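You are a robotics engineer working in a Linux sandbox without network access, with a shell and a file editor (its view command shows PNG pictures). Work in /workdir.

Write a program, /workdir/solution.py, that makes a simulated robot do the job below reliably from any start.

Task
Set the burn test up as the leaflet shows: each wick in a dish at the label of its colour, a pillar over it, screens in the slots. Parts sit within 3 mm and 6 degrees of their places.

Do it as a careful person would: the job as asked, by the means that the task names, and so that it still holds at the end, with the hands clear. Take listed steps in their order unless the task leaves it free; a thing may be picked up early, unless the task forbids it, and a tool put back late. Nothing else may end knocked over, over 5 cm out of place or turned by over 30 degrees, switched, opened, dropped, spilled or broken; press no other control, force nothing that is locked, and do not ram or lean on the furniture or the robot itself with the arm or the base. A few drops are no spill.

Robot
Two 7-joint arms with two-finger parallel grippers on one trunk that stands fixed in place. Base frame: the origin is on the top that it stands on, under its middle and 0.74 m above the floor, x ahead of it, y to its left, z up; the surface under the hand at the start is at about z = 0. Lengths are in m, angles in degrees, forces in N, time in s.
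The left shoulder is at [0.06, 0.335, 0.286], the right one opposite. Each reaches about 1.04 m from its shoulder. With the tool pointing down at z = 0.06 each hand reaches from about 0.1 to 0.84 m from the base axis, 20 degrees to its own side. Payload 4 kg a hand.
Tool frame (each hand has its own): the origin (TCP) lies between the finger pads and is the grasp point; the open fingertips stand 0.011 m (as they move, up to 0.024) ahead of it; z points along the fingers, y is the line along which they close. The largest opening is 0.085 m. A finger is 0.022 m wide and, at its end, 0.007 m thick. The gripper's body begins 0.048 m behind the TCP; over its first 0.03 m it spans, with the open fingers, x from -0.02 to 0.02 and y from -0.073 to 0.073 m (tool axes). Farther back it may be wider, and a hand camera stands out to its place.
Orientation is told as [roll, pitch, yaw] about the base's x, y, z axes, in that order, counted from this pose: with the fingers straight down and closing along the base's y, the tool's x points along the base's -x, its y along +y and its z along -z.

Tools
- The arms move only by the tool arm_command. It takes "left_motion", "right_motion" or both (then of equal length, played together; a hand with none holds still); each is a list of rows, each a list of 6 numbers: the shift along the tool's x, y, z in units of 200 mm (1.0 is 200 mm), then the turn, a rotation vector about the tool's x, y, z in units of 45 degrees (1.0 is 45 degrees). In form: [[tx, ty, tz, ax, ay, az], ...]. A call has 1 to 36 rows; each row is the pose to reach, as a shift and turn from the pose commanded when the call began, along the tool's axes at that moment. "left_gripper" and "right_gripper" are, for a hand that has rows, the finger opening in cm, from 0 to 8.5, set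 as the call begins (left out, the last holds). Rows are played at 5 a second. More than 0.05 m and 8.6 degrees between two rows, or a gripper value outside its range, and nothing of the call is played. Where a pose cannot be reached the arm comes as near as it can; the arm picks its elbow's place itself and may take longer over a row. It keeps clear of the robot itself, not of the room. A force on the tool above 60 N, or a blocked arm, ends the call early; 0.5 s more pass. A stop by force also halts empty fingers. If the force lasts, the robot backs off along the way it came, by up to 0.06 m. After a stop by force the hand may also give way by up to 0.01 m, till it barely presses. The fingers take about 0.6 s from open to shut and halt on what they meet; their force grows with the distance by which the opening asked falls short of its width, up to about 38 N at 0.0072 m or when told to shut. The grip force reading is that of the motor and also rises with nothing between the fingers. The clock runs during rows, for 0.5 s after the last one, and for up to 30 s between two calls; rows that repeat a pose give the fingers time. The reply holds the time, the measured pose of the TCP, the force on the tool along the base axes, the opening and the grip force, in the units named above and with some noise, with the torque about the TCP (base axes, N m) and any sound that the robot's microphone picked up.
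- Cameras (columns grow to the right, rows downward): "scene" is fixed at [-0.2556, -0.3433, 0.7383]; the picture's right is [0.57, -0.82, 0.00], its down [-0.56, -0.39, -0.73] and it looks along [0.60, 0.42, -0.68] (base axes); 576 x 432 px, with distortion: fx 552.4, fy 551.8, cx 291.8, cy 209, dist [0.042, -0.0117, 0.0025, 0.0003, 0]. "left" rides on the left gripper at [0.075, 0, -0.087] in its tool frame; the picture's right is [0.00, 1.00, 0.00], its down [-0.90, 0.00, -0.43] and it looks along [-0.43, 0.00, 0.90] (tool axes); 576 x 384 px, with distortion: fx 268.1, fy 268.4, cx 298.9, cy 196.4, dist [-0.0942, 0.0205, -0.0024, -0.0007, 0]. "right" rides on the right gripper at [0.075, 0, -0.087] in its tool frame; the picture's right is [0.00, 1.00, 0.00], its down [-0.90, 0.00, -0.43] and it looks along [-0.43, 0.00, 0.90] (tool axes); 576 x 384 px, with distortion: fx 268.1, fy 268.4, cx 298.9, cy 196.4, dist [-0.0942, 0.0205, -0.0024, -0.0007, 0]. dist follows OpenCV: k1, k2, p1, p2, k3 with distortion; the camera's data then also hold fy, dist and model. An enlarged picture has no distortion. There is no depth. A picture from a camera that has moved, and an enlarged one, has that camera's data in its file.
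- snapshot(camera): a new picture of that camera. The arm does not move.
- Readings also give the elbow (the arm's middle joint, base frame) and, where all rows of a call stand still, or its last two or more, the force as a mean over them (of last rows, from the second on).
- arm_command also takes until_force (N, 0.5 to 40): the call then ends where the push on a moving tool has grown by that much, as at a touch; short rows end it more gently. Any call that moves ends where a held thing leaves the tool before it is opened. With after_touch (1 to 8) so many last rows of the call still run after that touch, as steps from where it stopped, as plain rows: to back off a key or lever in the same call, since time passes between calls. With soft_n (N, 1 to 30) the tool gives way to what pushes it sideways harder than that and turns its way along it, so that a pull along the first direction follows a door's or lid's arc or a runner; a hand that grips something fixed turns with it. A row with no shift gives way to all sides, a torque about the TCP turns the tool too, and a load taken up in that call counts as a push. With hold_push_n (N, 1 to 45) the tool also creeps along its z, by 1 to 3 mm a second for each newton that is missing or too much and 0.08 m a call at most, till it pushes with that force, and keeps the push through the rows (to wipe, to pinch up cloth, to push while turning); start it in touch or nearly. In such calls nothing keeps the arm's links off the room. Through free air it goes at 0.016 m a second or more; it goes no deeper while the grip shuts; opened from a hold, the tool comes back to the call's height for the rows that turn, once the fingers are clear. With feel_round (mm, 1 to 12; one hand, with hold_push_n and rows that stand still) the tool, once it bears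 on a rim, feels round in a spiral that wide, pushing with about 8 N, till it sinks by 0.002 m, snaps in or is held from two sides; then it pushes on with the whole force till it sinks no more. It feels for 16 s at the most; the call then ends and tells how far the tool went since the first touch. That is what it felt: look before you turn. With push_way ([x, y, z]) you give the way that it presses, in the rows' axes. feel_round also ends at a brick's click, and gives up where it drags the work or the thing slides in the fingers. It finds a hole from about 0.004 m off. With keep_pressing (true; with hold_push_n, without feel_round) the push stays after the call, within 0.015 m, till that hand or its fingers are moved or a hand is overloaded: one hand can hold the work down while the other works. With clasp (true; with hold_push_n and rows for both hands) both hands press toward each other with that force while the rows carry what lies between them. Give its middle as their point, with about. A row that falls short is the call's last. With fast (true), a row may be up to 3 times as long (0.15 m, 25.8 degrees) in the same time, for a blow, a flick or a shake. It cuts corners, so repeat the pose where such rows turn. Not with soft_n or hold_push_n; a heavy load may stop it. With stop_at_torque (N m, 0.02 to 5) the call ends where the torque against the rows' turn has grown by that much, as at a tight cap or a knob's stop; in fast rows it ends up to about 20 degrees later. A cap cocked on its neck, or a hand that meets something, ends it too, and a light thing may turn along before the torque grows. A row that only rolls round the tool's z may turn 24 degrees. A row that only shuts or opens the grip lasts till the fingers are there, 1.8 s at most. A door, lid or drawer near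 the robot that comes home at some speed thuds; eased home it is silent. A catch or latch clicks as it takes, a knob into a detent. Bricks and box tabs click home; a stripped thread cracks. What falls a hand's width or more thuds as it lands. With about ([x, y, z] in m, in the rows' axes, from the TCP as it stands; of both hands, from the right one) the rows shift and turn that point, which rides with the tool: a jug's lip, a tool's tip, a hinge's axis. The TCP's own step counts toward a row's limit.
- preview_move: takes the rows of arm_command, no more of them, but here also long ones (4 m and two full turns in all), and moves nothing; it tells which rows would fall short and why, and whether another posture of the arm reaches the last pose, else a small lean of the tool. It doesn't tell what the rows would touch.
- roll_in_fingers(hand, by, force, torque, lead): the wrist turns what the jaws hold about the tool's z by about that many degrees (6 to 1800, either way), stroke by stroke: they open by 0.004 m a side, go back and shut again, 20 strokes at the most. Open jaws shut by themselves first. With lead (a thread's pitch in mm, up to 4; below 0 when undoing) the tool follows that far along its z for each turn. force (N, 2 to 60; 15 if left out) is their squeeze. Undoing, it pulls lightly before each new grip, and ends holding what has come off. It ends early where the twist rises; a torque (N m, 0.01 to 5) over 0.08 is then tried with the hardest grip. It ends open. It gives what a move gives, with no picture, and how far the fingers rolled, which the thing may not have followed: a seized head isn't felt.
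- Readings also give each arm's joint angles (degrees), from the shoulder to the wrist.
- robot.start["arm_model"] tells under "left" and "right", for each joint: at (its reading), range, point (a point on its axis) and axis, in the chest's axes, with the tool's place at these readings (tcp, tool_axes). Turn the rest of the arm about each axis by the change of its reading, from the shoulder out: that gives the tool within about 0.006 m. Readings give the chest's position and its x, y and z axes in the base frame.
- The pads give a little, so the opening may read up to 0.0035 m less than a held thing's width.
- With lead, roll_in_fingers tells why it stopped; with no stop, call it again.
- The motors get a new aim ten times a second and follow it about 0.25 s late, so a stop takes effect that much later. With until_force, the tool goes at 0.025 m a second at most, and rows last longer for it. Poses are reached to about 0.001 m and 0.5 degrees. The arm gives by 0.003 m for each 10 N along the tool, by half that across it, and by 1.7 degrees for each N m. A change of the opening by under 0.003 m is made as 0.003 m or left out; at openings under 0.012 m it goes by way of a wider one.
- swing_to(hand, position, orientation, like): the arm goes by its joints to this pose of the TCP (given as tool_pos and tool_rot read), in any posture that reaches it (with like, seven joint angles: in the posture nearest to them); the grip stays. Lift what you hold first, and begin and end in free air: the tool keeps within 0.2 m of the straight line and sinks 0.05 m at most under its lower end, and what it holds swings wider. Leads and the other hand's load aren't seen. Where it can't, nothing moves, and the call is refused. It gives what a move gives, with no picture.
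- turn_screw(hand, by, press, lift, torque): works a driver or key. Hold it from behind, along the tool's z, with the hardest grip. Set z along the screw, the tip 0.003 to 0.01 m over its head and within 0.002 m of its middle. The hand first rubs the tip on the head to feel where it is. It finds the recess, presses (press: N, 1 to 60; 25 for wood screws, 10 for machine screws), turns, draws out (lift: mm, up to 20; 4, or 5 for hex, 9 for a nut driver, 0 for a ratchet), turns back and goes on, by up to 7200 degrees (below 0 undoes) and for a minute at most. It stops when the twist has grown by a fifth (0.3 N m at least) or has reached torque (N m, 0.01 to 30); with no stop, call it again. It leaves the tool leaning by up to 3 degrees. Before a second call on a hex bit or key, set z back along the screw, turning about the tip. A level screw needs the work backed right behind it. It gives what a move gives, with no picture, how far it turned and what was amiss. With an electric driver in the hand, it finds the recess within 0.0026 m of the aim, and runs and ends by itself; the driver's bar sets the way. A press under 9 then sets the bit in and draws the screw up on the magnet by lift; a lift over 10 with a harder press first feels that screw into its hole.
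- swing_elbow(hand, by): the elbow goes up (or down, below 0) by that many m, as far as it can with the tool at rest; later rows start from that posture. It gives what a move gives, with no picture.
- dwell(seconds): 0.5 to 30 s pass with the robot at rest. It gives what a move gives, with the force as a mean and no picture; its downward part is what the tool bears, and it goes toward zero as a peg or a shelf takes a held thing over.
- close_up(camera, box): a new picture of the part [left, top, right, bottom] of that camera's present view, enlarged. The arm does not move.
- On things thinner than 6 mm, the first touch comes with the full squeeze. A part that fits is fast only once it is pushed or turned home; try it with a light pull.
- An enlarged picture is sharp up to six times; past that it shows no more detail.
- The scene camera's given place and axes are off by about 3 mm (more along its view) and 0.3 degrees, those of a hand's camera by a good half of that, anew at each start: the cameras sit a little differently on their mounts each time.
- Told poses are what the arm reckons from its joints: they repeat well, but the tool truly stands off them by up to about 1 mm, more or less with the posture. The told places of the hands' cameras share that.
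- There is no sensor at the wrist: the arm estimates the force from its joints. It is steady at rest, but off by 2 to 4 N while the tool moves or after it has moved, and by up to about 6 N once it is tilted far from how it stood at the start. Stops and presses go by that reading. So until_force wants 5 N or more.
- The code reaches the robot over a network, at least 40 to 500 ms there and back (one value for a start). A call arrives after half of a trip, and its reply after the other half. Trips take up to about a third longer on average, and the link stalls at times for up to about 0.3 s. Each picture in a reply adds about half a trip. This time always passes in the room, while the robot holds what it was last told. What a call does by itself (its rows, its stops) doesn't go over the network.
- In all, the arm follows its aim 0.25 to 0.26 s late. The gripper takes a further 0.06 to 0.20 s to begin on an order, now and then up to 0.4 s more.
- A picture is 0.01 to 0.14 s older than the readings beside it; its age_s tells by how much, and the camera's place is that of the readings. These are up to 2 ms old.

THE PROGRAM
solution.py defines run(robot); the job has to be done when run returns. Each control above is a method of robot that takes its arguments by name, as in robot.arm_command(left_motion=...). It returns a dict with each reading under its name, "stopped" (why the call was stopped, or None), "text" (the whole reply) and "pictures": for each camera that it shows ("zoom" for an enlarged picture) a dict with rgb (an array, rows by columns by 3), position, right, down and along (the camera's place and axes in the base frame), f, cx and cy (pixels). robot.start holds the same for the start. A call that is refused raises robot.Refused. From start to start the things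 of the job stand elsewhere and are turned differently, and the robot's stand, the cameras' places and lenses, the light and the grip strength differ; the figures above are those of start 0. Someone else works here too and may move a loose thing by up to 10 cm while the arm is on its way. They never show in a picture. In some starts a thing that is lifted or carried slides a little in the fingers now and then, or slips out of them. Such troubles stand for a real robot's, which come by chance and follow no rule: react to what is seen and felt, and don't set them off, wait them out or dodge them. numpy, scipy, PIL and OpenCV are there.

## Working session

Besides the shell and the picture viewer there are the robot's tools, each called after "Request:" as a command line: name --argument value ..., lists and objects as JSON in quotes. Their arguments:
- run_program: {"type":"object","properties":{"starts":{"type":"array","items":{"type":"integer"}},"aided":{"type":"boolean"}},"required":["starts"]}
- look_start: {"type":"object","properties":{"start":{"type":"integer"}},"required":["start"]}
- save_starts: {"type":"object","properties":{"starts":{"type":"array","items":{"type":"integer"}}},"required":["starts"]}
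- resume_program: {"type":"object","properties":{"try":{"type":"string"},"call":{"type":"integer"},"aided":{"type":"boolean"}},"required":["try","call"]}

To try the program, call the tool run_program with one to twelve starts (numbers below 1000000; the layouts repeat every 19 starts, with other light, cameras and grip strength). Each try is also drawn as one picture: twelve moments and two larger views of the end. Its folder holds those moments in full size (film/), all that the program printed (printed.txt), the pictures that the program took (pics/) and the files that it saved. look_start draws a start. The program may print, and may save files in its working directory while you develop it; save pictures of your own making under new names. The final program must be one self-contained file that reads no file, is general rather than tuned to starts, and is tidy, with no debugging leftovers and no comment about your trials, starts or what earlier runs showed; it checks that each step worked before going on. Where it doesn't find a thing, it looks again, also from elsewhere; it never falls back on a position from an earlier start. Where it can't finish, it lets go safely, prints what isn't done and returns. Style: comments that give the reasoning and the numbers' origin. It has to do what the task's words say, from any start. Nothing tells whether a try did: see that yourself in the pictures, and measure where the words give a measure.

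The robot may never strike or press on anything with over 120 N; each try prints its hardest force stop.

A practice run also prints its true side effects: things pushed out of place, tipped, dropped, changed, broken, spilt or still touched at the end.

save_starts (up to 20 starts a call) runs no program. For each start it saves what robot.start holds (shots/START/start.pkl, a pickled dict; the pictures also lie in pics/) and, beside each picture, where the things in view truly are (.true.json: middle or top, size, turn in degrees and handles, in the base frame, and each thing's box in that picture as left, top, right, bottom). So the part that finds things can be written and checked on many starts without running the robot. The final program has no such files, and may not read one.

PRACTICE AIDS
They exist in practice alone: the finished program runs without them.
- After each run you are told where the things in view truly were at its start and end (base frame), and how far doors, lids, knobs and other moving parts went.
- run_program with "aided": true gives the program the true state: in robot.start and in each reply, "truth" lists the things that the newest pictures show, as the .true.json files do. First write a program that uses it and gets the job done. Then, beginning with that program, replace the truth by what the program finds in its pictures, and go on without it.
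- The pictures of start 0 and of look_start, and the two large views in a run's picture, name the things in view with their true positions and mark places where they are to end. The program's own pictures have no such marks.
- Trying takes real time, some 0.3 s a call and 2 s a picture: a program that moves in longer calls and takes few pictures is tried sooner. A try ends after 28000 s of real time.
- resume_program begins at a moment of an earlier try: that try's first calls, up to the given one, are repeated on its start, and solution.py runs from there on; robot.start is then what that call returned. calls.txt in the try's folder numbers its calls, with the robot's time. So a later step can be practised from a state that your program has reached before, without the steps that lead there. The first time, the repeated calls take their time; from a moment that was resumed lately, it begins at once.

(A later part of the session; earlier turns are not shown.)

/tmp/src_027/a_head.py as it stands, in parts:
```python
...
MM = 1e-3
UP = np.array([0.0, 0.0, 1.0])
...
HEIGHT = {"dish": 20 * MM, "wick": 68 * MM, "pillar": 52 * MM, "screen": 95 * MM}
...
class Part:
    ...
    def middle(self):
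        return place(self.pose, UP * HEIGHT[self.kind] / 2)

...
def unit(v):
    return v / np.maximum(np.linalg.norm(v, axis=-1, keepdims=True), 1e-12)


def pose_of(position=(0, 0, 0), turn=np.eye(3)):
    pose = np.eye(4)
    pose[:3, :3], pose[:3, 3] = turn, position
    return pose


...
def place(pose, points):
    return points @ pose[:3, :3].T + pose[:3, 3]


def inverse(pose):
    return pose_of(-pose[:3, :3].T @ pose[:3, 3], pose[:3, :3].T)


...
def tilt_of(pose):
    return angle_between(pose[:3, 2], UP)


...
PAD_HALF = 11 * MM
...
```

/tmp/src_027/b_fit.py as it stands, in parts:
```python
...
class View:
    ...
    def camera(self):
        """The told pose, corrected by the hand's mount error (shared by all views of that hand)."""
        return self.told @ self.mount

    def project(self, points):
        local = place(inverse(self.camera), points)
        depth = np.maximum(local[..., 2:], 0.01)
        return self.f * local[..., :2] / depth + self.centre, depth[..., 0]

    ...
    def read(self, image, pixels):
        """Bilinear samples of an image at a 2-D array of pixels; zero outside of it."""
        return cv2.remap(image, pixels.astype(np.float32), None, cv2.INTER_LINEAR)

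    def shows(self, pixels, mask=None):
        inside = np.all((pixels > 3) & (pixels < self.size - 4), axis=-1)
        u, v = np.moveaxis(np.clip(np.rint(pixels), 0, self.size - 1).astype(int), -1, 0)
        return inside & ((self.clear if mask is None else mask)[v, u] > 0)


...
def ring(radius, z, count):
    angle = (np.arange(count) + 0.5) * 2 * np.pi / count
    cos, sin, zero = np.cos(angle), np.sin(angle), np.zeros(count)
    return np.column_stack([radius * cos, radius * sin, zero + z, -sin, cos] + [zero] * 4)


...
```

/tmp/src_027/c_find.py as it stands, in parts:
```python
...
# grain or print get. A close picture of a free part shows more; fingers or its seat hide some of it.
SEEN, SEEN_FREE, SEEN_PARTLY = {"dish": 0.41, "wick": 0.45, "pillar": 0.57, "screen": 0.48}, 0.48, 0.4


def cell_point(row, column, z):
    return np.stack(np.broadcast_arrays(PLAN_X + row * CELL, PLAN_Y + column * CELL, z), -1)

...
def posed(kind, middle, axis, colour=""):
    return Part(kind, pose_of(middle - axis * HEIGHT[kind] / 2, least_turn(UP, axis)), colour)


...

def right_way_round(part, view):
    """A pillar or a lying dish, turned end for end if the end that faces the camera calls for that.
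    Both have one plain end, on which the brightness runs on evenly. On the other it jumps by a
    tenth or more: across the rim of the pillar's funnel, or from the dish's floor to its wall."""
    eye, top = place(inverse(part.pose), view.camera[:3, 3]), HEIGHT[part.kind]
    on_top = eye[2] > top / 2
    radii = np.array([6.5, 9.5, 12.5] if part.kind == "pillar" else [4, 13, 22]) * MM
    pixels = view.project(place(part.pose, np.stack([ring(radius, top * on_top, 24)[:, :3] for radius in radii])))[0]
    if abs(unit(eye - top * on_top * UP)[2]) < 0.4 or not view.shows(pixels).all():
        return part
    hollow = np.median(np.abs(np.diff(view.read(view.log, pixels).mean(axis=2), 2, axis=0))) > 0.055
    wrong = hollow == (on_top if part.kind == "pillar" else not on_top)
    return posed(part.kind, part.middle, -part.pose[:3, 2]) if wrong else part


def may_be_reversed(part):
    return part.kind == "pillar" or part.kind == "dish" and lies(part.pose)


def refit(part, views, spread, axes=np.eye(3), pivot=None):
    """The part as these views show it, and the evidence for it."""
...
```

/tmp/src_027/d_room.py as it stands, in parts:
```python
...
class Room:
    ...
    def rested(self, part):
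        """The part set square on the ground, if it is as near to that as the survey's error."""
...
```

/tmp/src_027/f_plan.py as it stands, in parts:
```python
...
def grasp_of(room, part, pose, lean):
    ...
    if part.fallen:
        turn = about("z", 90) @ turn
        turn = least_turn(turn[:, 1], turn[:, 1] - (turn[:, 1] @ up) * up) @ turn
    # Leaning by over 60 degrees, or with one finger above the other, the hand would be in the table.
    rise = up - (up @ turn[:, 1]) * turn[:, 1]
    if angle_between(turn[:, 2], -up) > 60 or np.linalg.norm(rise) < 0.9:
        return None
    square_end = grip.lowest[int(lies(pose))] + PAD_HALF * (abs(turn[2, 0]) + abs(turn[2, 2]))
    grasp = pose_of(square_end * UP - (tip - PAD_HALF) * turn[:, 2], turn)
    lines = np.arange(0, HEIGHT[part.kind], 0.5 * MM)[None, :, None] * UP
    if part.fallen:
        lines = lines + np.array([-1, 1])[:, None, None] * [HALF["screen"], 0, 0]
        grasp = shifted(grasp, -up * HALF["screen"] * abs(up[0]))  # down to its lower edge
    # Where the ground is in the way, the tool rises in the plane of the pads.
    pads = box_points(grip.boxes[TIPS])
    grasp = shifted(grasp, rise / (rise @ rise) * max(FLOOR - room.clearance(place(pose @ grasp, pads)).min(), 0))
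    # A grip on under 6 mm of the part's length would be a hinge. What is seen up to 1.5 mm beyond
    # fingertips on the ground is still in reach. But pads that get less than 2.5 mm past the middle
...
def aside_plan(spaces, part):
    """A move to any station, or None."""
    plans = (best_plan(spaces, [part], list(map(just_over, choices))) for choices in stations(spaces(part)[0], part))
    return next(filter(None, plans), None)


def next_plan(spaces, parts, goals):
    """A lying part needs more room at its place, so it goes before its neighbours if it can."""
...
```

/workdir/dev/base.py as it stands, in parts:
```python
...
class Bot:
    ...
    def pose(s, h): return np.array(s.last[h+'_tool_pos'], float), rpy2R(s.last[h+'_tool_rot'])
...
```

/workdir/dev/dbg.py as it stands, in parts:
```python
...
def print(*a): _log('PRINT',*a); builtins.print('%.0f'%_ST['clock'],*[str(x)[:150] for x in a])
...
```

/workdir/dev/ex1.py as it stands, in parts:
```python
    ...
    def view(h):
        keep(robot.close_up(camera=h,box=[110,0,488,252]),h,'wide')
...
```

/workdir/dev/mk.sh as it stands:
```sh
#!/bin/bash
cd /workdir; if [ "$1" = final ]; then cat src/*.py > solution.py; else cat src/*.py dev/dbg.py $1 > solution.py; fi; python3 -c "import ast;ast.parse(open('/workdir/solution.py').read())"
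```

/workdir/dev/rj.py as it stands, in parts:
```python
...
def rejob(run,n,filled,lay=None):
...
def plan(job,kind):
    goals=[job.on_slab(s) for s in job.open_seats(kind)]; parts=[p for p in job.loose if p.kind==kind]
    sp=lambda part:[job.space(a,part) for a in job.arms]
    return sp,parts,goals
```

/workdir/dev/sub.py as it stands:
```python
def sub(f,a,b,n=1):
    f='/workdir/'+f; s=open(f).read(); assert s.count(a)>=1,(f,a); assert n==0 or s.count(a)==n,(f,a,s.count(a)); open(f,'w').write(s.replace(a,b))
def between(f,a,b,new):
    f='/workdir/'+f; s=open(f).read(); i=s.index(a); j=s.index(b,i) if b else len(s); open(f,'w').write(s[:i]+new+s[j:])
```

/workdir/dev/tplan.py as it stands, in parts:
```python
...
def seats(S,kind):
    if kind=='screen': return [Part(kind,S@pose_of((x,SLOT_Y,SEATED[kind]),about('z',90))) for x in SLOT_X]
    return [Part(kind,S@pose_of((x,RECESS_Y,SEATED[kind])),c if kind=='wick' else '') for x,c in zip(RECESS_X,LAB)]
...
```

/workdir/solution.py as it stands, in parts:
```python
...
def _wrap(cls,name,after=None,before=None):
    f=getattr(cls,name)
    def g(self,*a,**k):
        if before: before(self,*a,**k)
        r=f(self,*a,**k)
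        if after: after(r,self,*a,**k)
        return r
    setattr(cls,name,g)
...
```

```bash
cd /workdir; cat > /tmp/e.py <<'E'
exec(open('/workdir/dev/sub.py').read())
between('src/c_find.py','def right_way_round(part, view):','def may_be_reversed(part):','''def right_way_round(part, view):
    """A pillar or a lying dish, turned end for end if the end that faces the camera calls for that.
    Both have one plain end, on which the brightness runs on smoothly even under a shadow. On the
    other it jumps: across the rim of the pillar's funnel, or from the dish's floor to its wall."""
    eye, top = place(inverse(part.pose), view.camera[:3, 3]), HEIGHT[part.kind]
    on_top, (radii, least_jump) = eye[2] > top / 2, ENDS[part.kind]
    rings = np.stack([ring(radius, top * on_top, 32)[:, :3] for radius in radii])
    # The outline places the rings to about 1 mm.
    tries = [view.project(place(part.pose, rings + np.array([x, y, 0]) * MM))[0]
             for x, y in itertools.product((-1, 0, 1), repeat=2)]
    if abs(unit(eye - top * on_top * UP)[2]) < 0.4 or not view.shows(np.array(tries)).all():
        return part
    # The highest difference across the rings takes slopes of the light out. Red is the least grainy in shade.
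    jump = max(np.median(np.abs(np.diff(view.read(view.log, at)[..., 0], len(radii) - 1, axis=0))) for at in tries)
    # A jump within a fifth of the limit settles nothing.
    wrong = jump > 1.2 * least_jump if on_top == (part.kind == "pillar") else jump < 0.8 * least_jump
    return posed(part.kind, part.middle, -part.pose[:3, 2]) if wrong else part


''')
sub('src/c_find.py','''"screen": 0.48}, 0.48, 0.4
''','''"screen": 0.48}, 0.48, 0.4
# Rings on a part's end, and the jump in log brightness across them from which it is the hollow end.
# A pillar's plain top gives up to 0.08, its funnel 0.19 or more.
ENDS = {"pillar": (np.array([5, 7, 9, 11]) * MM, 0.13), "dish": (np.array([4, 13, 22]) * MM, 0.065)}
''')
sub('src/f_plan.py','''    grasp = pose_of(square_end * UP - (tip - PAD_HALF) * turn[:, 2], turn)
''','''    if tilt_of(pose) > 135:  # it stands on its head
        square_end = HEIGHT[part.kind] - square_end
    grasp = pose_of(square_end * UP - (tip - PAD_HALF) * turn[:, 2], turn)
''')
E
cat dev/sub.py; python3 /tmp/e.py; grep -n "def right_way_round" -A24 src/c_find.py; grep -n "lies(" src/*.py
```

```text
def sub(f,a,b,n=1):
    f='/workdir/'+f; s=open(f).read(); assert s.count(a)>=1,(f,a); assert n==0 or s.count(a)==n,(f,a,s.count(a)); open(f,'w').write(s.replace(a,b))
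def between(f,a,b,new):
    f='/workdir/'+f; s=open(f).read(); i=s.index(a); j=s.index(b,i) if b else len(s); open(f,'w').write(s[:i]+new+s[j:])
232:def right_way_round(part, view):
233-    """A pillar or a lying dish, turned end for end if the end that faces the camera calls for that.
234-    Both have one plain end, on which the brightness runs on smoothly even under a shadow. On the
235-    other it jumps: across the rim of the pillar's funnel, or from the dish's floor to its wall."""
236-    eye, top = place(inverse(part.pose), view.camera[:3, 3]), HEIGHT[part.kind]
237-    on_top, (radii, least_jump) = eye[2] > top / 2, ENDS[part.kind]
238-    rings = np.stack([ring(radius, top * on_top, 32)[:, :3] for radius in radii])
239-    # The outline places the rings to about 1 mm.
240-    tries = [view.project(place(part.pose, rings + np.array([x, y, 0]) * MM))[0]
241-             for x, y in itertools.product((-1, 0, 1), repeat=2)]
242-    if abs(unit(eye - top * on_top * UP)[2]) < 0.4 or not view.shows(np.array(tries)).all():
243-        return part
244-    # The highest difference across the rings takes slopes of the light out. Red is the least grainy in shade.
245-    jump = max(np.median(np.abs(np.diff(view.read(view.log, at)[..., 0], len(radii) - 1, axis=0))) for at in tries)
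246-    # A jump within a fifth of the limit settles nothing.
247-    wrong = jump > 1.2 * least_jump if on_top == (part.kind == "pillar") else jump < 0.8 * least_jump
248-    return posed(part.kind, part.middle, -part.pose[:3, 2]) if wrong else part
249-
250-
251-def may_be_reversed(part):
252-    return part.kind == "pillar" or part.kind == "dish" and lies(part.pose)
253-
254-
255-def refit(part, views, spread, axes=np.eye(3), pivot=None):
256-    """The part as these views show it, and the evidence for it."""
src/c_find.py:252:    return part.kind == "pillar" or part.kind == "dish" and lies(part.pose)
src/f_plan.py:45:def lies(pose):
src/f_plan.py:109:    square_end = grip.lowest[int(lies(pose))] + PAD_HALF * (abs(turn[2, 0]) + abs(turn[2, 2]))
src/f_plan.py:263:        if lean < 0 and part.kind in ("wick", "screen") and not (part.fallen or lies(goals[0].pose)):
src/f_plan.py:366:        group = [part for part in parts if lies(part.pose) == lying and not part.fallen]
src/g_job.py:119:            if may_be_reversed(part) and lies(part.pose):
src/g_job.py:188:        flat = tilt_of(part.pose) < 1 or lies(part.pose)
src/g_job.py:248:        if plan.part.fallen or lies(seen.pose) and seen.kind == "wick":
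```

```bash
cd /workdir; cat > /tmp/a.py <<'E'
exec(open('/workdir/dev/rj.py').read())
job=rejob('028_start74',2,[0,1,2,3,4,5,7,8])
print([(p.name,p.middle.round(3),round(tilt_of(p.pose))) for p in job.loose])
V=job.V
for i in (18,73,78,80):
    f=V[i].s['fits'][-1]; p=Part('pillar',f[3]); print(i,'flip' if right_way_round(p,V[i]) is not p else 'keep', p.pose[:3,2].round(2))
p=[p for p in job.loose if p.kind=='pillar'][0]
t=time.time(); pl=aside_plan(job.spaces,p); print(time.time()-t, pl and (pl.arm.hand,pl.lean,pl.cost,pl.goal.middle,tilt_of(pl.target)))
if pl:
    job.loose.remove(p); job.loose.append(job.room.rested(Part('pillar',pl.target)))
    sp,parts,goals=plan(job,'pillar'); t=time.time(); pl=next_plan(sp,parts,goals); print(time.time()-t, pl and (pl.arm.hand,pl.lean,pl.cost,pl.goal.middle,tilt_of(pl.target)))
E
python3 /tmp/a.py; grep -n "" runs/028_start74/calls.txt | sed -n 222,232p | cut -c1-150
```

```text
[('pillar', array([0.354, 0.135, 0.05 ]), 179), ('screen', array([ 0.331, -0.026,  0.056]), 1), ('screen', array([ 0.396, -0.024,  0.056]), 1)]
222:222 494.6 s arm_command
223:223 496.4 s arm_command
224:224 497.7 s arm_command
225:225 503.9 s swing_to
226:226 504.1 s close_up
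227:227 504.4 s close_up
228:228 509.4 s swing_to
229:229 509.6 s close_up
230:230 509.8 s close_up
231:231 514.8 s swing_to
232:232 515.0 s close_upTraceback (most recent call last):
  File "/tmp/a.py", line 6, in <module>
    f=V[i].s['fits'][-1]; p=Part('pillar',f[3]); print(i,'flip' if right_way_round(p,V[i]) is not p else 'keep', p.pose[:3,2].round(2))
      ~~~~~~~~~~~~~~^^^^
IndexError: list index out of range
```

```bash
cd /workdir; sed -i 's/V=job.V/V=looks("028_start74")/' /tmp/a.py; python3 /tmp/a.py
```

```text
[('pillar', array([0.354, 0.135, 0.05 ]), 179), ('screen', array([ 0.331, -0.026,  0.056]), 1), ('screen', array([ 0.396, -0.024,  0.056]), 1)]
18 flip [ 0.99 -0.11  0.03]
73 keep [-1.    0.09 -0.03]
78 flip [ 0.01 -0.    1.  ]
80 flip [ 0.01 -0.    1.  ]
7.000764608383179 ('right', -140, np.float64(3.2604504191981816), array([0.2256, 0.4524, 0.0288]), np.float64(90.00000000000001))
1.9238619804382324 ('left', 40, np.float64(4.348629785436586), array([0.3541, 0.1344, 0.048 ]), np.float64(0.0))
```

```bash
cd /workdir; dev/mk.sh; awk 'length>120' src/*.py; grep -v "swing#" runs/028_start75/log.txt | awk '$1>160 && $1<186' | cut -c1-200;  grep -v "swing#" runs/028_start75/log.txt | awk '$1>440 && $1<530' | cut -c1-200
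```

```text
 163.0   slab v22 0.84 n813 [ 0.  0. -0.] 0.03deg
 163.0   fit v23 dish 0.69 moved [0.1 0.3 0.4] 0.4deg  CHECK n3
 163.0 PLAN dish right lean -10 tilt 0 cost 0.3 [349.8 325.1  19. ] -> [299.3 196.9  25. ] 
 173.0    mv#74 r [344.4 316.   90.5] e [-0.3 -0.2 -0. ] 0.2deg F [-0.3 -0.2 -1.2] gap 85.2 q [66 58 -2 52  3 60 -8] 
 173.0   fit v28 dish 0.81 moved [ 0.5 -0.2 -0.3] 0.0deg 
 174.3    mv#76 r [344.5 316.   90.5] e [-0.7 -0.1  0.3] 0.2deg F [-0.3 -0.4 -1.4] gap 68.0 q [66 58 -2 52  3 60 -8] 
 177.0    mv#77 r [349.4 324.1  40.4] e [-0.1  0.5 -0.6] 0.2deg F [ 0.1  0.1 -0.7] gap 68.0 q [66 63 -2 51  3 56 -8] 
 178.7    mv#78 r [349.2 323.9  41.2] e [-0.3  0.3  0.2] 0.2deg F [-1.4 -0.1  0.3] gap 50.0 q [66 63 -2 51  3 56 -8] 
 180.5    mv#79 r [349.3 323.9  41.2] e [-0.2  0.3  0.2] 0.2deg F [-1.4  0.   0.4] gap 68.0 q [66 63 -2 51  3 56 -8] 
 182.0    mv#80 r [344.7 315.6  91. ] e [-0.5 -0.5  0.8] 0.2deg F [ 0.2 -0.1 -1. ] gap 68.0 q [66 58 -2 52  3 60 -8] 
 183.8    mv#81 r [345.  316.1  90.6] e [-0.2  0.   0.4] 0.2deg F [0.8 0.8 0.3] gap 84.8 q [66 58 -2 52  3 60 -8] 
 183.8 PRINT Trouble: the fingers missed the dish
 445.4    mv#197 r [337.1  68.5  66. ] e [ 0.3 -0.2 -0.3] 0.3deg F [ 0.2 -1.1 -1.3] gap 84.8 q [  76   53    2   84   34   68 -139] 
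 445.4   fit v68 blue wick 0.81 moved [-0.2  0.7 -0.4] 0.1deg 
 447.0    mv#199 r [336.7  69.2  66.3] e [ 0.2 -0.1 -0.1] 0.1deg F [-0.1 -1.  -0.5] gap 18.0 q [  76   53    2   84   34   67 -139] 
 449.7    mv#200 r [358.1  47.9  28.5] e [-0.3 -0.1 -0.2] 0.2deg F [ 0.7 -0.6  0.5] gap 18.0 q [  74   55    4   88   35   61 -140] 
 452.6    mv#201 r [358.3  48.3  26. ] e [-0.1  0.3  3.2] 0.1deg F [-1.5 -2.3  1.4] gap 18.0 q [  74   56    4   88   35   60 -140] TOUCH
 453.4    mv#202 r [358.   47.5  26.1] e [-0.4 -0.5 -0.3] 0.1deg F [-1.1 -1.5 -0.1] gap 18.0 q [  74   56    4   88   35   60 -140] 
 455.3    mv#203 r [358.   47.5  26.2] e [-0.4 -0.5 -0.2] 0.4deg F [-0.8 -0.6  0.8] gap 2.4 q [  74   55    4   88   36   60 -141] 
 462.5    mv#204 r [207.   24.4 123.2] e [ 0.5 -0.5  0.2] 0.2deg F [0.7 0.4 0.2] gap 2.4 q [ 11  58 -37  99 -22  65 -46] 
 462.5   fit v69 blue wick 0.66 moved [ 0.1 -0.5 -0.3] 1.2deg  HELD
 462.5   slab v69 0.62 n188 [-0.4  0.4  0.3] 0.02deg
 465.0    mv#206 r [206.7  24.7  83.7] e [ 0.3 -0.5 -0.3] 0.4deg F [0.1 0.9 3. ] gap 2.4 q [ 12  62 -35 100 -21  60 -44] 
 465.0   fit v70 blue wick 0.71 moved [-1.   0.1 -0.4] 4.1deg  HELD
 465.0   slab v70 0.47 n182 [-1.   0.2  0.3] 0.02deg
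 466.2    mv#208 r [206.2  25.1  86. ] e [ 0.1 -0.1 -0. ] 0.4deg F [2.  0.8 1.8] gap 2.4 q [ 13  58 -35 102 -20  58 -45] 
 470.3    mv#209 r [206.3  25.5  66. ] e [0.2 0.3 3. ] 0.5deg F [0.8 0.9 2. ] gap 2.4 q [ 13  61 -34 101 -20  56 -43] TOUCH
 470.3   lower -> 1.0
 471.9    mv#210 r [206.1  24.5  66. ] e [-0.2 -1.   0. ] 0.0deg F [ 1.4 -0.1  1.2] gap 18.0 q [ 13  61 -34 102 -20  56 -43] 
 473.4    mv#211 r [244.7  10.5  94.7] e [ 0.2 -0.6 -0.1] 0.1deg F [ 0.7 -0.8  0.1] gap 18.0 q [ 11  58 -33  97 -19  64 -44] 
 475.4    mv#212 r [244.4  10.8  94.5] e [-0.1 -0.3 -0.3] 0.0deg F [ 0.8 -0.8  0.2] gap 85.2 q [ 11  58 -33  97 -19  64 -44] 
 475.4 INSPECT ['blue wick']
 476.5    mv#213 r [244.6  11.2 160.7] e [0.1 0.1 0.7] 0.2deg F [-0.7  1.8  0. ] gap 85.2 q [ 10  50 -35  96 -21  71 -48] 
 490.1   slab v71 0.84 n591 [-0.  -0.   0.2] 0.01deg
 490.1   fit v72 blue wick 0.77 moved [-2.   1.2  1.5] 10.2deg  CHECK n3
 490.1 PRINT A blue wick is askew.
 490.1 PLAN blue wick left lean 10 tilt 10 cost 0.4 [184.6  33.6  54.7] -> [185.5  32.4  53. ] 
 504.4    mv#225 l [177.9  30.  139.5] e [ 0.4 -0.  -0.3] 0.3deg F [-1.8 -1.7  0.9] gap 84.8 q [ 71  19  -1 120   6  45 -30] 
 504.4   fit v77 blue wick 0.86 moved [-0.7  0.  -0.6] 1.1deg 
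 506.0    mv#227 l [178.2  29.  139.4] e [ 0.1 -0.2  0.2] 0.3deg F [-2.4 -1.5  0.8] gap 17.7 q [ 70  19  -2 119   6  46 -29] 
 508.8    mv#228 l [179.3  33.5  89.5] e [-0.7  0.   0. ] 0.3deg F [-1.6 -1.3  0.1] gap 17.7 q [ 70  25  -1 124   7  36 -30] 
 510.5    mv#229 l [179.8  33.3  89.5] e [-0.2 -0.2  0. ] 0.3deg F [-1.6 -1.6 -0.7] gap 2.4 q [ 70  25  -1 124   7  36 -30] 
 513.1    mv#230 l [185.8  30.1 114.8] e [-0.6 -0.3  0.2] 0.3deg F [-1.3 -2.8  1. ] gap 2.4 q [ 60  26  -8 115   4  49  -6] 
 513.1   fit v78 blue wick 0.92 moved [-0.5  0.1 -0.2] 0.9deg  HELD
 513.1   slab v78 0.85 n263 [-0.   0.3 -0.1] 0.08deg
 514.3    mv#232 l [186.3  30.3 109.2] e [ 0.  -0.1 -0.6] 0.3deg F [-0.7 -2.5  1. ] gap 2.4 q [ 61  28  -8 115   5  49  -7] 
 514.3   fit v79 blue wick 0.92 moved [-0.2  0.2 -0.2] 0.2deg  HELD
 514.3   slab v79 0.86 n254 [ 0.1  0.2 -0.2] 0.09deg
 515.7    mv#234 l [186.3  29.9 109.5] e [-0.3 -0.  -0.4] 0.2deg F [ 0.1 -2.2  1. ] gap 2.4 q [ 61  28  -8 114   4  50  -7] 
 519.5    mv#235 l [186.6  30.1  88. ] e [0.  0.2 0.7] 0.3deg F [-0.7 -1.8  3.2] gap 2.4 q [ 61  30  -8 116   5  46  -7] 
 519.5   lower -> -0.9
 521.4    mv#236 l [186.9  30.4  87.1] e [ 0.3  0.5 -0.2] 0.2deg F [-1.5 -2.1  0.3] gap 18.0 q [ 61  30  -8 116   5  46  -7] 
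 522.9    mv#237 l [190.5  20.6 136.4] e [-0.  -0.3  0.1] 0.2deg F [-1.2 -1.8  0.3] gap 18.0 q [ 60  26  -9 111   4  55  -6] 
 525.1    mv#238 l [190.5  20.7 136. ] e [-0.  -0.2 -0.3] 0.2deg F [-1.2 -1.8  0.2] gap 85.2 q [ 60  26  -9 111   4  55  -6] 
 525.1 INSPECT ['blue wick']
 526.0    mv#239 l [190.4  20.8 160.4] e [-0.1 -0.1  0.4] 0.1deg F [-1.3 -1.1  1. ] gap 85.2 q [ 60  23  -9 109   4  60  -6] 
```

Request:
resume_program --try "028_start74" --call 224

```text
start 74: the program ran to its end; ended at 1956 s after 853 calls; force stops 0; side effects: none; picture: runs/029_start74/film.png
truly, at the start (base frame, m): burn test slab middle [0.259, 0.163, 0.012], turned 168.0 degrees; drip dish middle [0.207, 0.434, 0.019], turned 174.0 degrees; red test wick middle [0.258, 0.488, 0.043], turned -81.0 degrees; test pillar middle [0.128, 0.001, 0.019], turned 85.0 degrees; drip dish middle [0.302, 0.405, 0.019], turned -97.0 degrees; green test wick middle [0.323, 0.456, 0.043], turned -118.0 degrees; test pillar middle [0.236, -0.097, 0.035], turned -121.0 degrees; drip dish middle [0.381, 0.377, 0.019], turned 28.0 degrees; blue test wick middle [0.406, 0.44, 0.043], turned -133.0 degrees; test pillar middle [0.265, -0.027, 0.035], turned -89.0 degrees; draught screen middle [0.331, -0.026, 0.057], turned -89.0 degrees; draught screen middle [0.396, -0.024, 0.057], turned -89.0 degrees; burn test leaflet middle [0.579, 0.184, 0.133], turned -90.0 degrees; dish board middle [0.307, 0.445, 0.005], turned -97.0 degrees; screen board middle [0.297, -0.027, 0.014], turned -89.0 degrees; green t-shirt middle [0.294, -0.293, 0.036], its own corners (two of the hem, then the upper outer ends) [[0.214, -0.29, 0.003], [0.289, -0.271, 0.002], [0.312, -0.393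, 0.001], [0.234, -0.222, 0.003]], the middle of its top edge [0.387, -0.347, 0.002], 18% lying open
truly, at the end (base frame, m): burn test slab middle [0.268, 0.199, 0.012], turned -176.0 degrees; drip dish middle [0.168, 0.183, 0.025], turned -119.0 degrees; red test wick middle [0.212, 0.476, 0.026], turned -138.0 degrees; test pillar middle [0.235, 0.452, 0.028], turned 45.0 degrees; drip dish middle [0.268, 0.19, 0.025], turned -34.0 degrees; green test wick middle [0.269, 0.191, 0.053], turned 175.0 degrees; test pillar middle [0.236, -0.097, 0.035], turned -121.0 degrees; drip dish middle [0.368, 0.198, 0.025], turned -10.0 degrees; blue test wick middle [0.168, 0.184, 0.053], turned 159.0 degrees; test pillar middle [0.265, -0.027, 0.035], turned -89.0 degrees; draught screen middle [0.331, -0.026, 0.057], turned -89.0 degrees; draught screen middle [0.396, -0.024, 0.057], turned -89.0 degrees; dish board middle [0.307, 0.445, 0.005], turned -97.0 degrees; green t-shirt middle [0.294, -0.293, 0.036], its own corners (two of the hem, then the upper outer ends) [[0.214, -0.29, 0.003], [0.289, -0.271, 0.002], [0.312, -0.393, 0.001], [0.234, -0.222, 0.003]], the middle of its top edge [0.387, -0.347, 0.002], 18% lying open; burn test leaflet middle [0.579, 0.184, 0.133], turned -90.0 degrees; screen board middle [0.297, -0.027, 0.014], turned -89.0 degrees
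809 Trouble: a red wick is not in sight
904 Trouble: a red wick is not in sight
992 Trouble: a red wick is not in sight
1082 Trouble: a red wick is not in sight
1169 Trouble: a red wick is not in sight
1254 Trouble: a red wick is not in sight
1343 Trouble: a red wick is not in sight
1433 Trouble: a red wick is not in sight
1519 Trouble: a red wick is not in sight
1609 Trouble: a red wick is not in sight
1695 Trouble: a red wick is not in sight
1779 Trouble: a red wick is not in sight
1867 Trouble: a red wick is not in sight
1953 Trouble: a red wick is not in sight
1956 Not done: red wick, pillar, pillar, pillar, screen, screen
```

```bash
cd /workdir; awk '$1<830' runs/029_start74/log.txt | cut -c1-260 | head -90
```

```text
 503.6    swing#2 l [440. 480. 320.] dq 1
 521.9    swing#17 r [ 440. -160.  320.] dq 1
 549.5    swing#31 l [256.7 161.  160. ] dq 3
 554.7    swing#33 l [256.7 161.  160. ] dq 2
 560.0    swing#35 l [256.7 161.  160. ] dq 2
 564.5    swing#37 l [330. 520. 360.] dq 4
 567.4    swing#38 r [256.7 161.  160. ] dq 1
 573.5    swing#40 r [256.7 161.  160. ] dq 0
 578.1    swing#42 r [256.7 161.  160. ] dq 1
 578.1   strays dish [([258.0, 155.0, 25.0], 1), ([159.0, 176.0, 24.0], 1), ([282.0, 166.0, 73.0], 78)]
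 578.1   strays wick []
 578.1   strays pillar [([236.0, -97.0, 35.0], 1), ([265.0, -27.0, 35.0], 1), ([354.0, 135.0, 50.0], 178)]
 578.1 GATHER [('dish', [159.0, 176.0, 24.0], 0), ('dish', [256.0, 155.0, 23.0], 0), ('dish', [282.0, 166.0, 73.0], 78), ('blue wick', [159.0, 176.0, 54.0], 0), ('green wick', [258.0, 156.0, 53.0], 0), ('pillar', [236.0, -97.0, 35.0], 0), ('pillar', [265.0, -2
 578.1 INSPECT ['dish', 'dish', 'green wick', 'blue wick']
 616.3    swing#44 r [207.3 165.6 160. ] dq 2
 622.6    swing#50 r [207.3 165.6 160. ] dq 1
 627.8    swing#56 r [207.3 165.6 160. ] dq 2
 627.8   slab v18 0.85 n819 [-0.  -0.  -0.1] 0.01deg
 627.8   fit v19 dish 0.82 moved [0.2 0.3 0.3] 0.2deg  CHECK n3
 627.8   fit v20 dish 0.80 moved [-0.1 -0.4  0.5] 0.3deg  CHECK n3
 627.8   fit v21 green wick 0.83 moved [1.  0.5 0.8] 0.3deg  CHECK n3
 627.8   fit v22 blue wick 0.86 moved [ 0.3 -0.1  0.8] 0.1deg  CHECK n3
 636.4    swing#62 r [ 360. -300.  360.] dq 14
 640.5    swing#63 l [408.4   6.1 170.7] dq 3
 640.5   fit v33 pillar 0.60 moved [ 0.3 -0.6 -0.1] 0.7deg 
 640.5 SURVEY [('dish', [282.0, 166.0, 73.0], 78), ('pillar', [236.0, -97.0, 35.0], 0), ('pillar', [265.0, -27.0, 35.0], 0), ('pillar', [354.0, 134.0, 51.0], 178), ('screen', [331.0, -26.0, 56.0], 2), ('screen', [396.0, -24.0, 56.0], 2)]
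 640.5 PLAN pillar right lean -140 tilt 178 cost 2.6 [353.8 134.3  50.6] -> [235.6 450.4  28.8] STATION
 648.8    swing#65 l [330. 520. 360.] dq 8
 652.1    swing#66 r [386.3 109.5 160. ] dq 0
 653.1    mv#67 r [386.9 109.5 105.3] e [ 0.6 -0.  -0.2] 0.1deg F [-0.3 -0.9 -0.3] gap 85.3 q [ 32  54  -1  76 -40  72 -48] 
 653.1   fit v34 pillar 0.70 moved [-1.   1.6 -0.1] 1.3deg 
 654.9    mv#69 r [385.1 112.3 105.7] e [ 0.3  0.1 -0.4] 0.2deg F [-0.2 -1.2 -1. ] gap 51.8 q [ 33  53   0  75 -39  72 -50] 
 657.7    mv#70 r [358.5 131.3  67.7] e [-0.4 -0.  -0.2] 0.2deg F [ 0.3 -1.5 -0.9] gap 51.8 q [ 36  56  -2  78 -41  66 -48] 
 659.4    mv#71 r [358.8 131.   67.7] e [-0.1 -0.3 -0.2] 0.2deg F [ 0.6 -1.3 -0.6] gap 38.2 q [ 36  56  -2  78 -41  66 -48] 
 668.4    mv#73 r [248.  437.8  71. ] e [ 0.  -0.2 -0.4] 0.4deg F [ 0.2 -1.4 -2. ] gap 37.4 q [ 50  80 -38  37 -14  57  87] 
 669.4    mv#74 r [248.8 438.5  48.4] e [0.8 0.1 0.3] 0.1deg F [-0.3 -2.1 -2.5] gap 37.4 q [ 50  82 -39  35 -13  57  88] 
 672.1    mv#75 r [247.8 439.   35.3] e [-0.2  0.6  1.5] 0.2deg F [-0.3 -1.1  1.2] gap 37.4 q [ 50  83 -39  35 -13  56  89] 
 672.1   lower -> -0.8
 673.8    mv#76 r [248.1 438.6  33.7] e [ 0.1  0.2 -0.1] 0.2deg F [-0.5 -2.3 -1.3] gap 52.9 q [ 50  83 -39  35 -13  56  89] 
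 675.2    mv#77 r [275.  411.5  66.3] e [0.  0.2 0.3] 0.2deg F [-0.7 -0.9 -2.1] gap 52.9 q [ 46  79 -39  40 -13  57  90] 
 677.1    mv#78 r [275.3 411.6  65.6] e [ 0.3  0.3 -0.4] 0.2deg F [ 0.1 -0.7 -1.9] gap 85.3 q [ 46  79 -39  40 -13  57  90] 
 677.1   fit v35 pillar 0.82 moved [ 0.1  1.7 -0.8] 0.6deg 
 683.7    swing#81 r [ 440. -160.  320.] dq 3
 701.7    swing#96 l [440. 480. 320.] dq 3
 724.4    swing#110 l [266.7 198.4 160. ] dq 1
 729.6    swing#112 l [266.7 198.4 160. ] dq 6
 734.8    swing#114 l [266.7 198.4 160. ] dq 7
 739.0    swing#116 l [330. 520. 360.] dq 3
 742.6    swing#117 r [266.7 198.4 160. ] dq 1
 747.8    swing#119 r [266.7 198.4 160. ] dq 1
 752.0    swing#121 r [266.7 198.4 160. ] dq 2
 752.0   strays wick []
 752.0 GATHER [('dish', [367.0, 197.0, 24.0], 0), ('pillar', [236.0, -97.0, 35.0], 0), ('pillar', [235.0, 452.0, 28.0], 89), ('pillar', [265.0, -27.0, 35.0], 0), ('screen', [331.0, -26.0, 56.0], 1), ('screen', [396.0, -24.0, 56.0], 1)]
 752.0 INSPECT ['dish', 'dish', 'dish', 'green wick', 'blue wick']
 781.6    swing#123 r [ 360. -300.  360.] dq 13
 790.1    swing#124 l [247.4 189.2 160. ] dq 5
 796.7    swing#131 l [247.4 189.2 160. ] dq 2
 803.3    swing#138 l [247.4 189.2 160. ] dq 8
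 803.3   slab v54 0.81 n879 [-0.1  0.1 -0.1] 0.00deg
 803.3   fit v55 dish 0.65 moved [-0.3  0.3  0.1] 0.5deg  CHECK n3
 803.3   fit v56 dish 0.77 moved [-0.2 -0.1  0.2] 0.1deg  CHECK n3
 803.3   fit v57 dish 0.73 moved [-0.2 -0.4  0.3] 0.4deg  CHECK n3
 803.3   fit v58 green wick 0.76 moved [0.4 0.2 0.7] 0.1deg  CHECK n3
 803.3   fit v59 blue wick 0.81 moved [0.2 0.  0.5] 0.5deg  CHECK n3
 808.3    swing#145 l [369.6 415.1 160. ] dq 0
 809.2    mv#146 l [370.2 415.3 147.9] e [ 0.6  0.2 -0.5] 0.3deg F [ 1.1 -0.8  1.3] gap 85.3 q [-16  16   0 123   0  42  31] 
 809.2   fit v72 pillar 0.77 moved [-0.2 -0.2 -1.1] 0.3deg 
 809.2 SURVEY [('pillar', [236.0, -97.0, 35.0], 0), ('pillar', [234.0, 452.0, 27.0], 89), ('pillar', [265.0, -27.0, 35.0], 0), ('screen', [331.0, -26.0, 56.0], 1), ('screen', [396.0, -24.0, 56.0], 1)]
 809.2 PRINT Trouble: a red wick is not in sight
 813.6    swing#149 l [440. 480. 320.] dq 1
```

View /workdir/runs/029_start74/film.png

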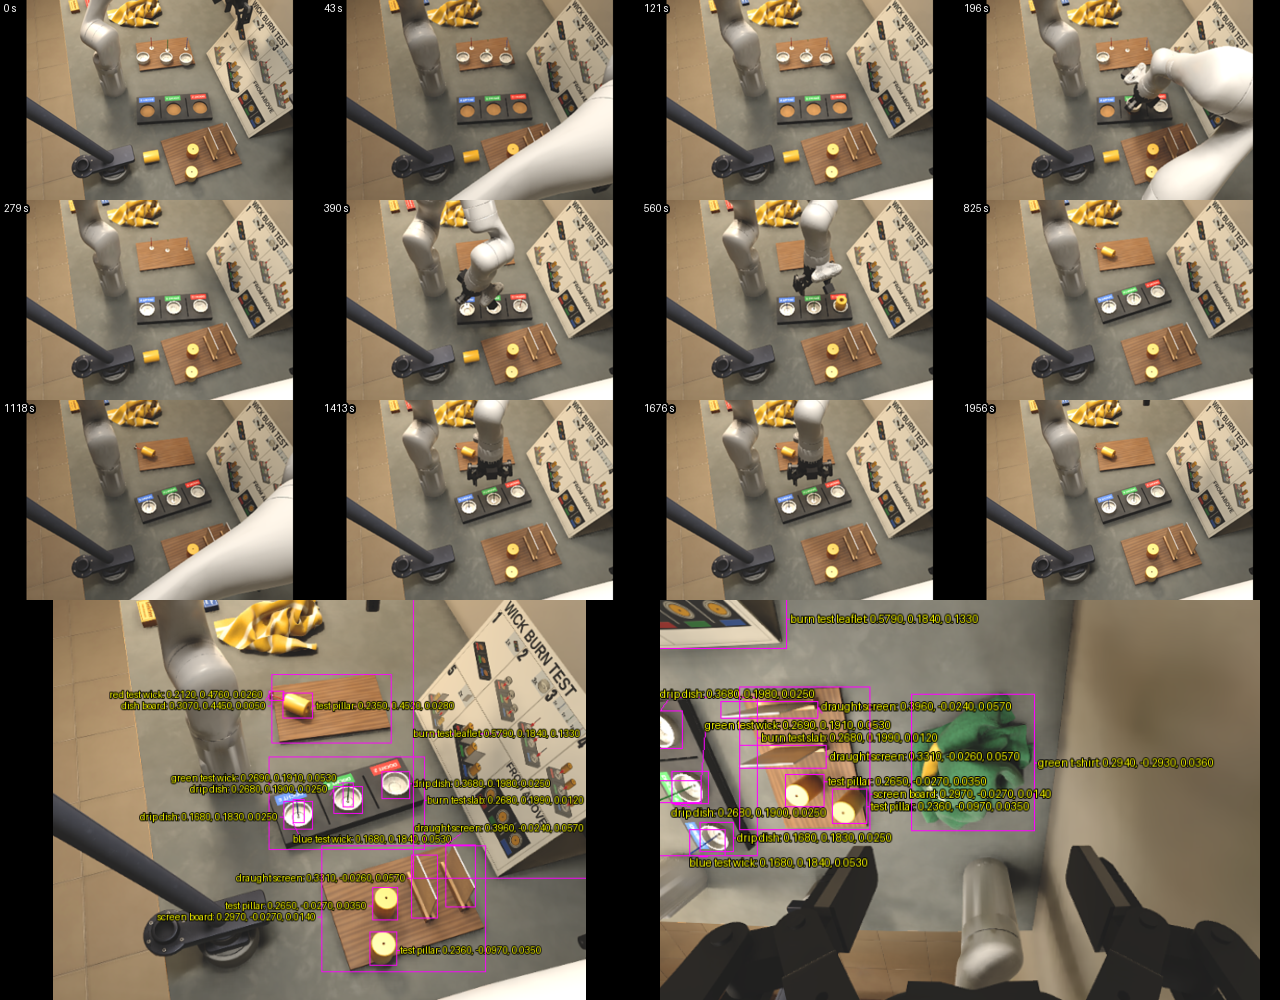

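```bash
cd /workdir; cat dev/mk.sh; cat > dev/fill.py <<'E'

def _fill(r,job,*a):
    if job.surveys==1: job.filled.update(job.seats[:6])
_wrap(Job,'locate_slab',_fill)
MOST_TROUBLES=4
E
dev/mk.sh dev/fill.py; tail -5 solution.py
```

```text
#!/bin/bash
cd /workdir; if [ "$1" = final ]; then cat src/*.py > solution.py; else cat src/*.py dev/dbg.py $1 > solution.py; fi; python3 -c "import ast;ast.parse(open('/workdir/solution.py').read())"

def _fill(r,job,*a):
    if job.surveys==1: job.filled.update(job.seats[:6])
_wrap(Job,'locate_slab',_fill)
MOST_TROUBLES=4
```

Request:
resume_program --try "028_start74" --call 224

```text
start 74: the program ran to its end; ended at 1058 s after 293 calls; force stops 0; side effects: none; picture: runs/030_start74/film.png
truly, at the start (base frame, m): burn test slab middle [0.259, 0.163, 0.012], turned 168.0 degrees; drip dish middle [0.207, 0.434, 0.019], turned 174.0 degrees; red test wick middle [0.258, 0.488, 0.043], turned -81.0 degrees; test pillar middle [0.128, 0.001, 0.019], turned 85.0 degrees; drip dish middle [0.302, 0.405, 0.019], turned -97.0 degrees; green test wick middle [0.323, 0.456, 0.043], turned -118.0 degrees; test pillar middle [0.236, -0.097, 0.035], turned -121.0 degrees; drip dish middle [0.381, 0.377, 0.019], turned 28.0 degrees; blue test wick middle [0.406, 0.44, 0.043], turned -133.0 degrees; test pillar middle [0.265, -0.027, 0.035], turned -89.0 degrees; draught screen middle [0.331, -0.026, 0.057], turned -89.0 degrees; draught screen middle [0.396, -0.024, 0.057], turned -89.0 degrees; burn test leaflet middle [0.579, 0.184, 0.133], turned -90.0 degrees; dish board middle [0.307, 0.445, 0.005], turned -97.0 degrees; screen board middle [0.297, -0.027, 0.014], turned -89.0 degrees; green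 t-shirt middle [0.294, -0.293, 0.036], its own corners (two of the hem, then the upper outer ends) [[0.214, -0.29, 0.003], [0.289, -0.271, 0.002], [0.312, -0.393, 0.001], [0.234, -0.222, 0.003]], the middle of its top edge [0.387, -0.347, 0.002], 18% lying open
truly, at the end (base frame, m): burn test slab middle [0.259, 0.163, 0.012], turned 168.0 degrees; drip dish middle [0.159, 0.175, 0.025], turned -135.0 degrees; red test wick middle [0.357, 0.134, 0.053], turned -148.0 degrees; test pillar middle [0.257, 0.155, 0.048], turned 134.0 degrees; drip dish middle [0.257, 0.155, 0.025], turned -50.0 degrees; green test wick middle [0.258, 0.155, 0.053], turned 160.0 degrees; test pillar middle [0.357, 0.134, 0.048], turned -88.0 degrees; drip dish middle [0.355, 0.135, 0.025], turned -29.0 degrees; blue test wick middle [0.16, 0.176, 0.053], turned 143.0 degrees; test pillar middle [0.159, 0.176, 0.048], turned -41.0 degrees; draught screen middle [0.308, 0.149, 0.057], turned -102.0 degrees; draught screen middle [0.21, 0.169, 0.057], turned -102.0 degrees; green t-shirt middle [0.294, -0.293, 0.036], its own corners (two of the hem, then the upper outer ends) [[0.214, -0.29, 0.003], [0.289, -0.271, 0.002], [0.312, -0.393, 0.001], [0.234, -0.222, 0.003]], the middle of its top edge [0.387, -0.347, 0.002], 18% lying open; screen board middle [0.297, -0.027, 0.014], turned -89.0 degrees; burn test leaflet middle [0.579, 0.184, 0.133], turned -90.0 degrees; dish board middle [0.307, 0.445, 0.005], turned -97.0 degrees
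1058 The burn test is set up.
```

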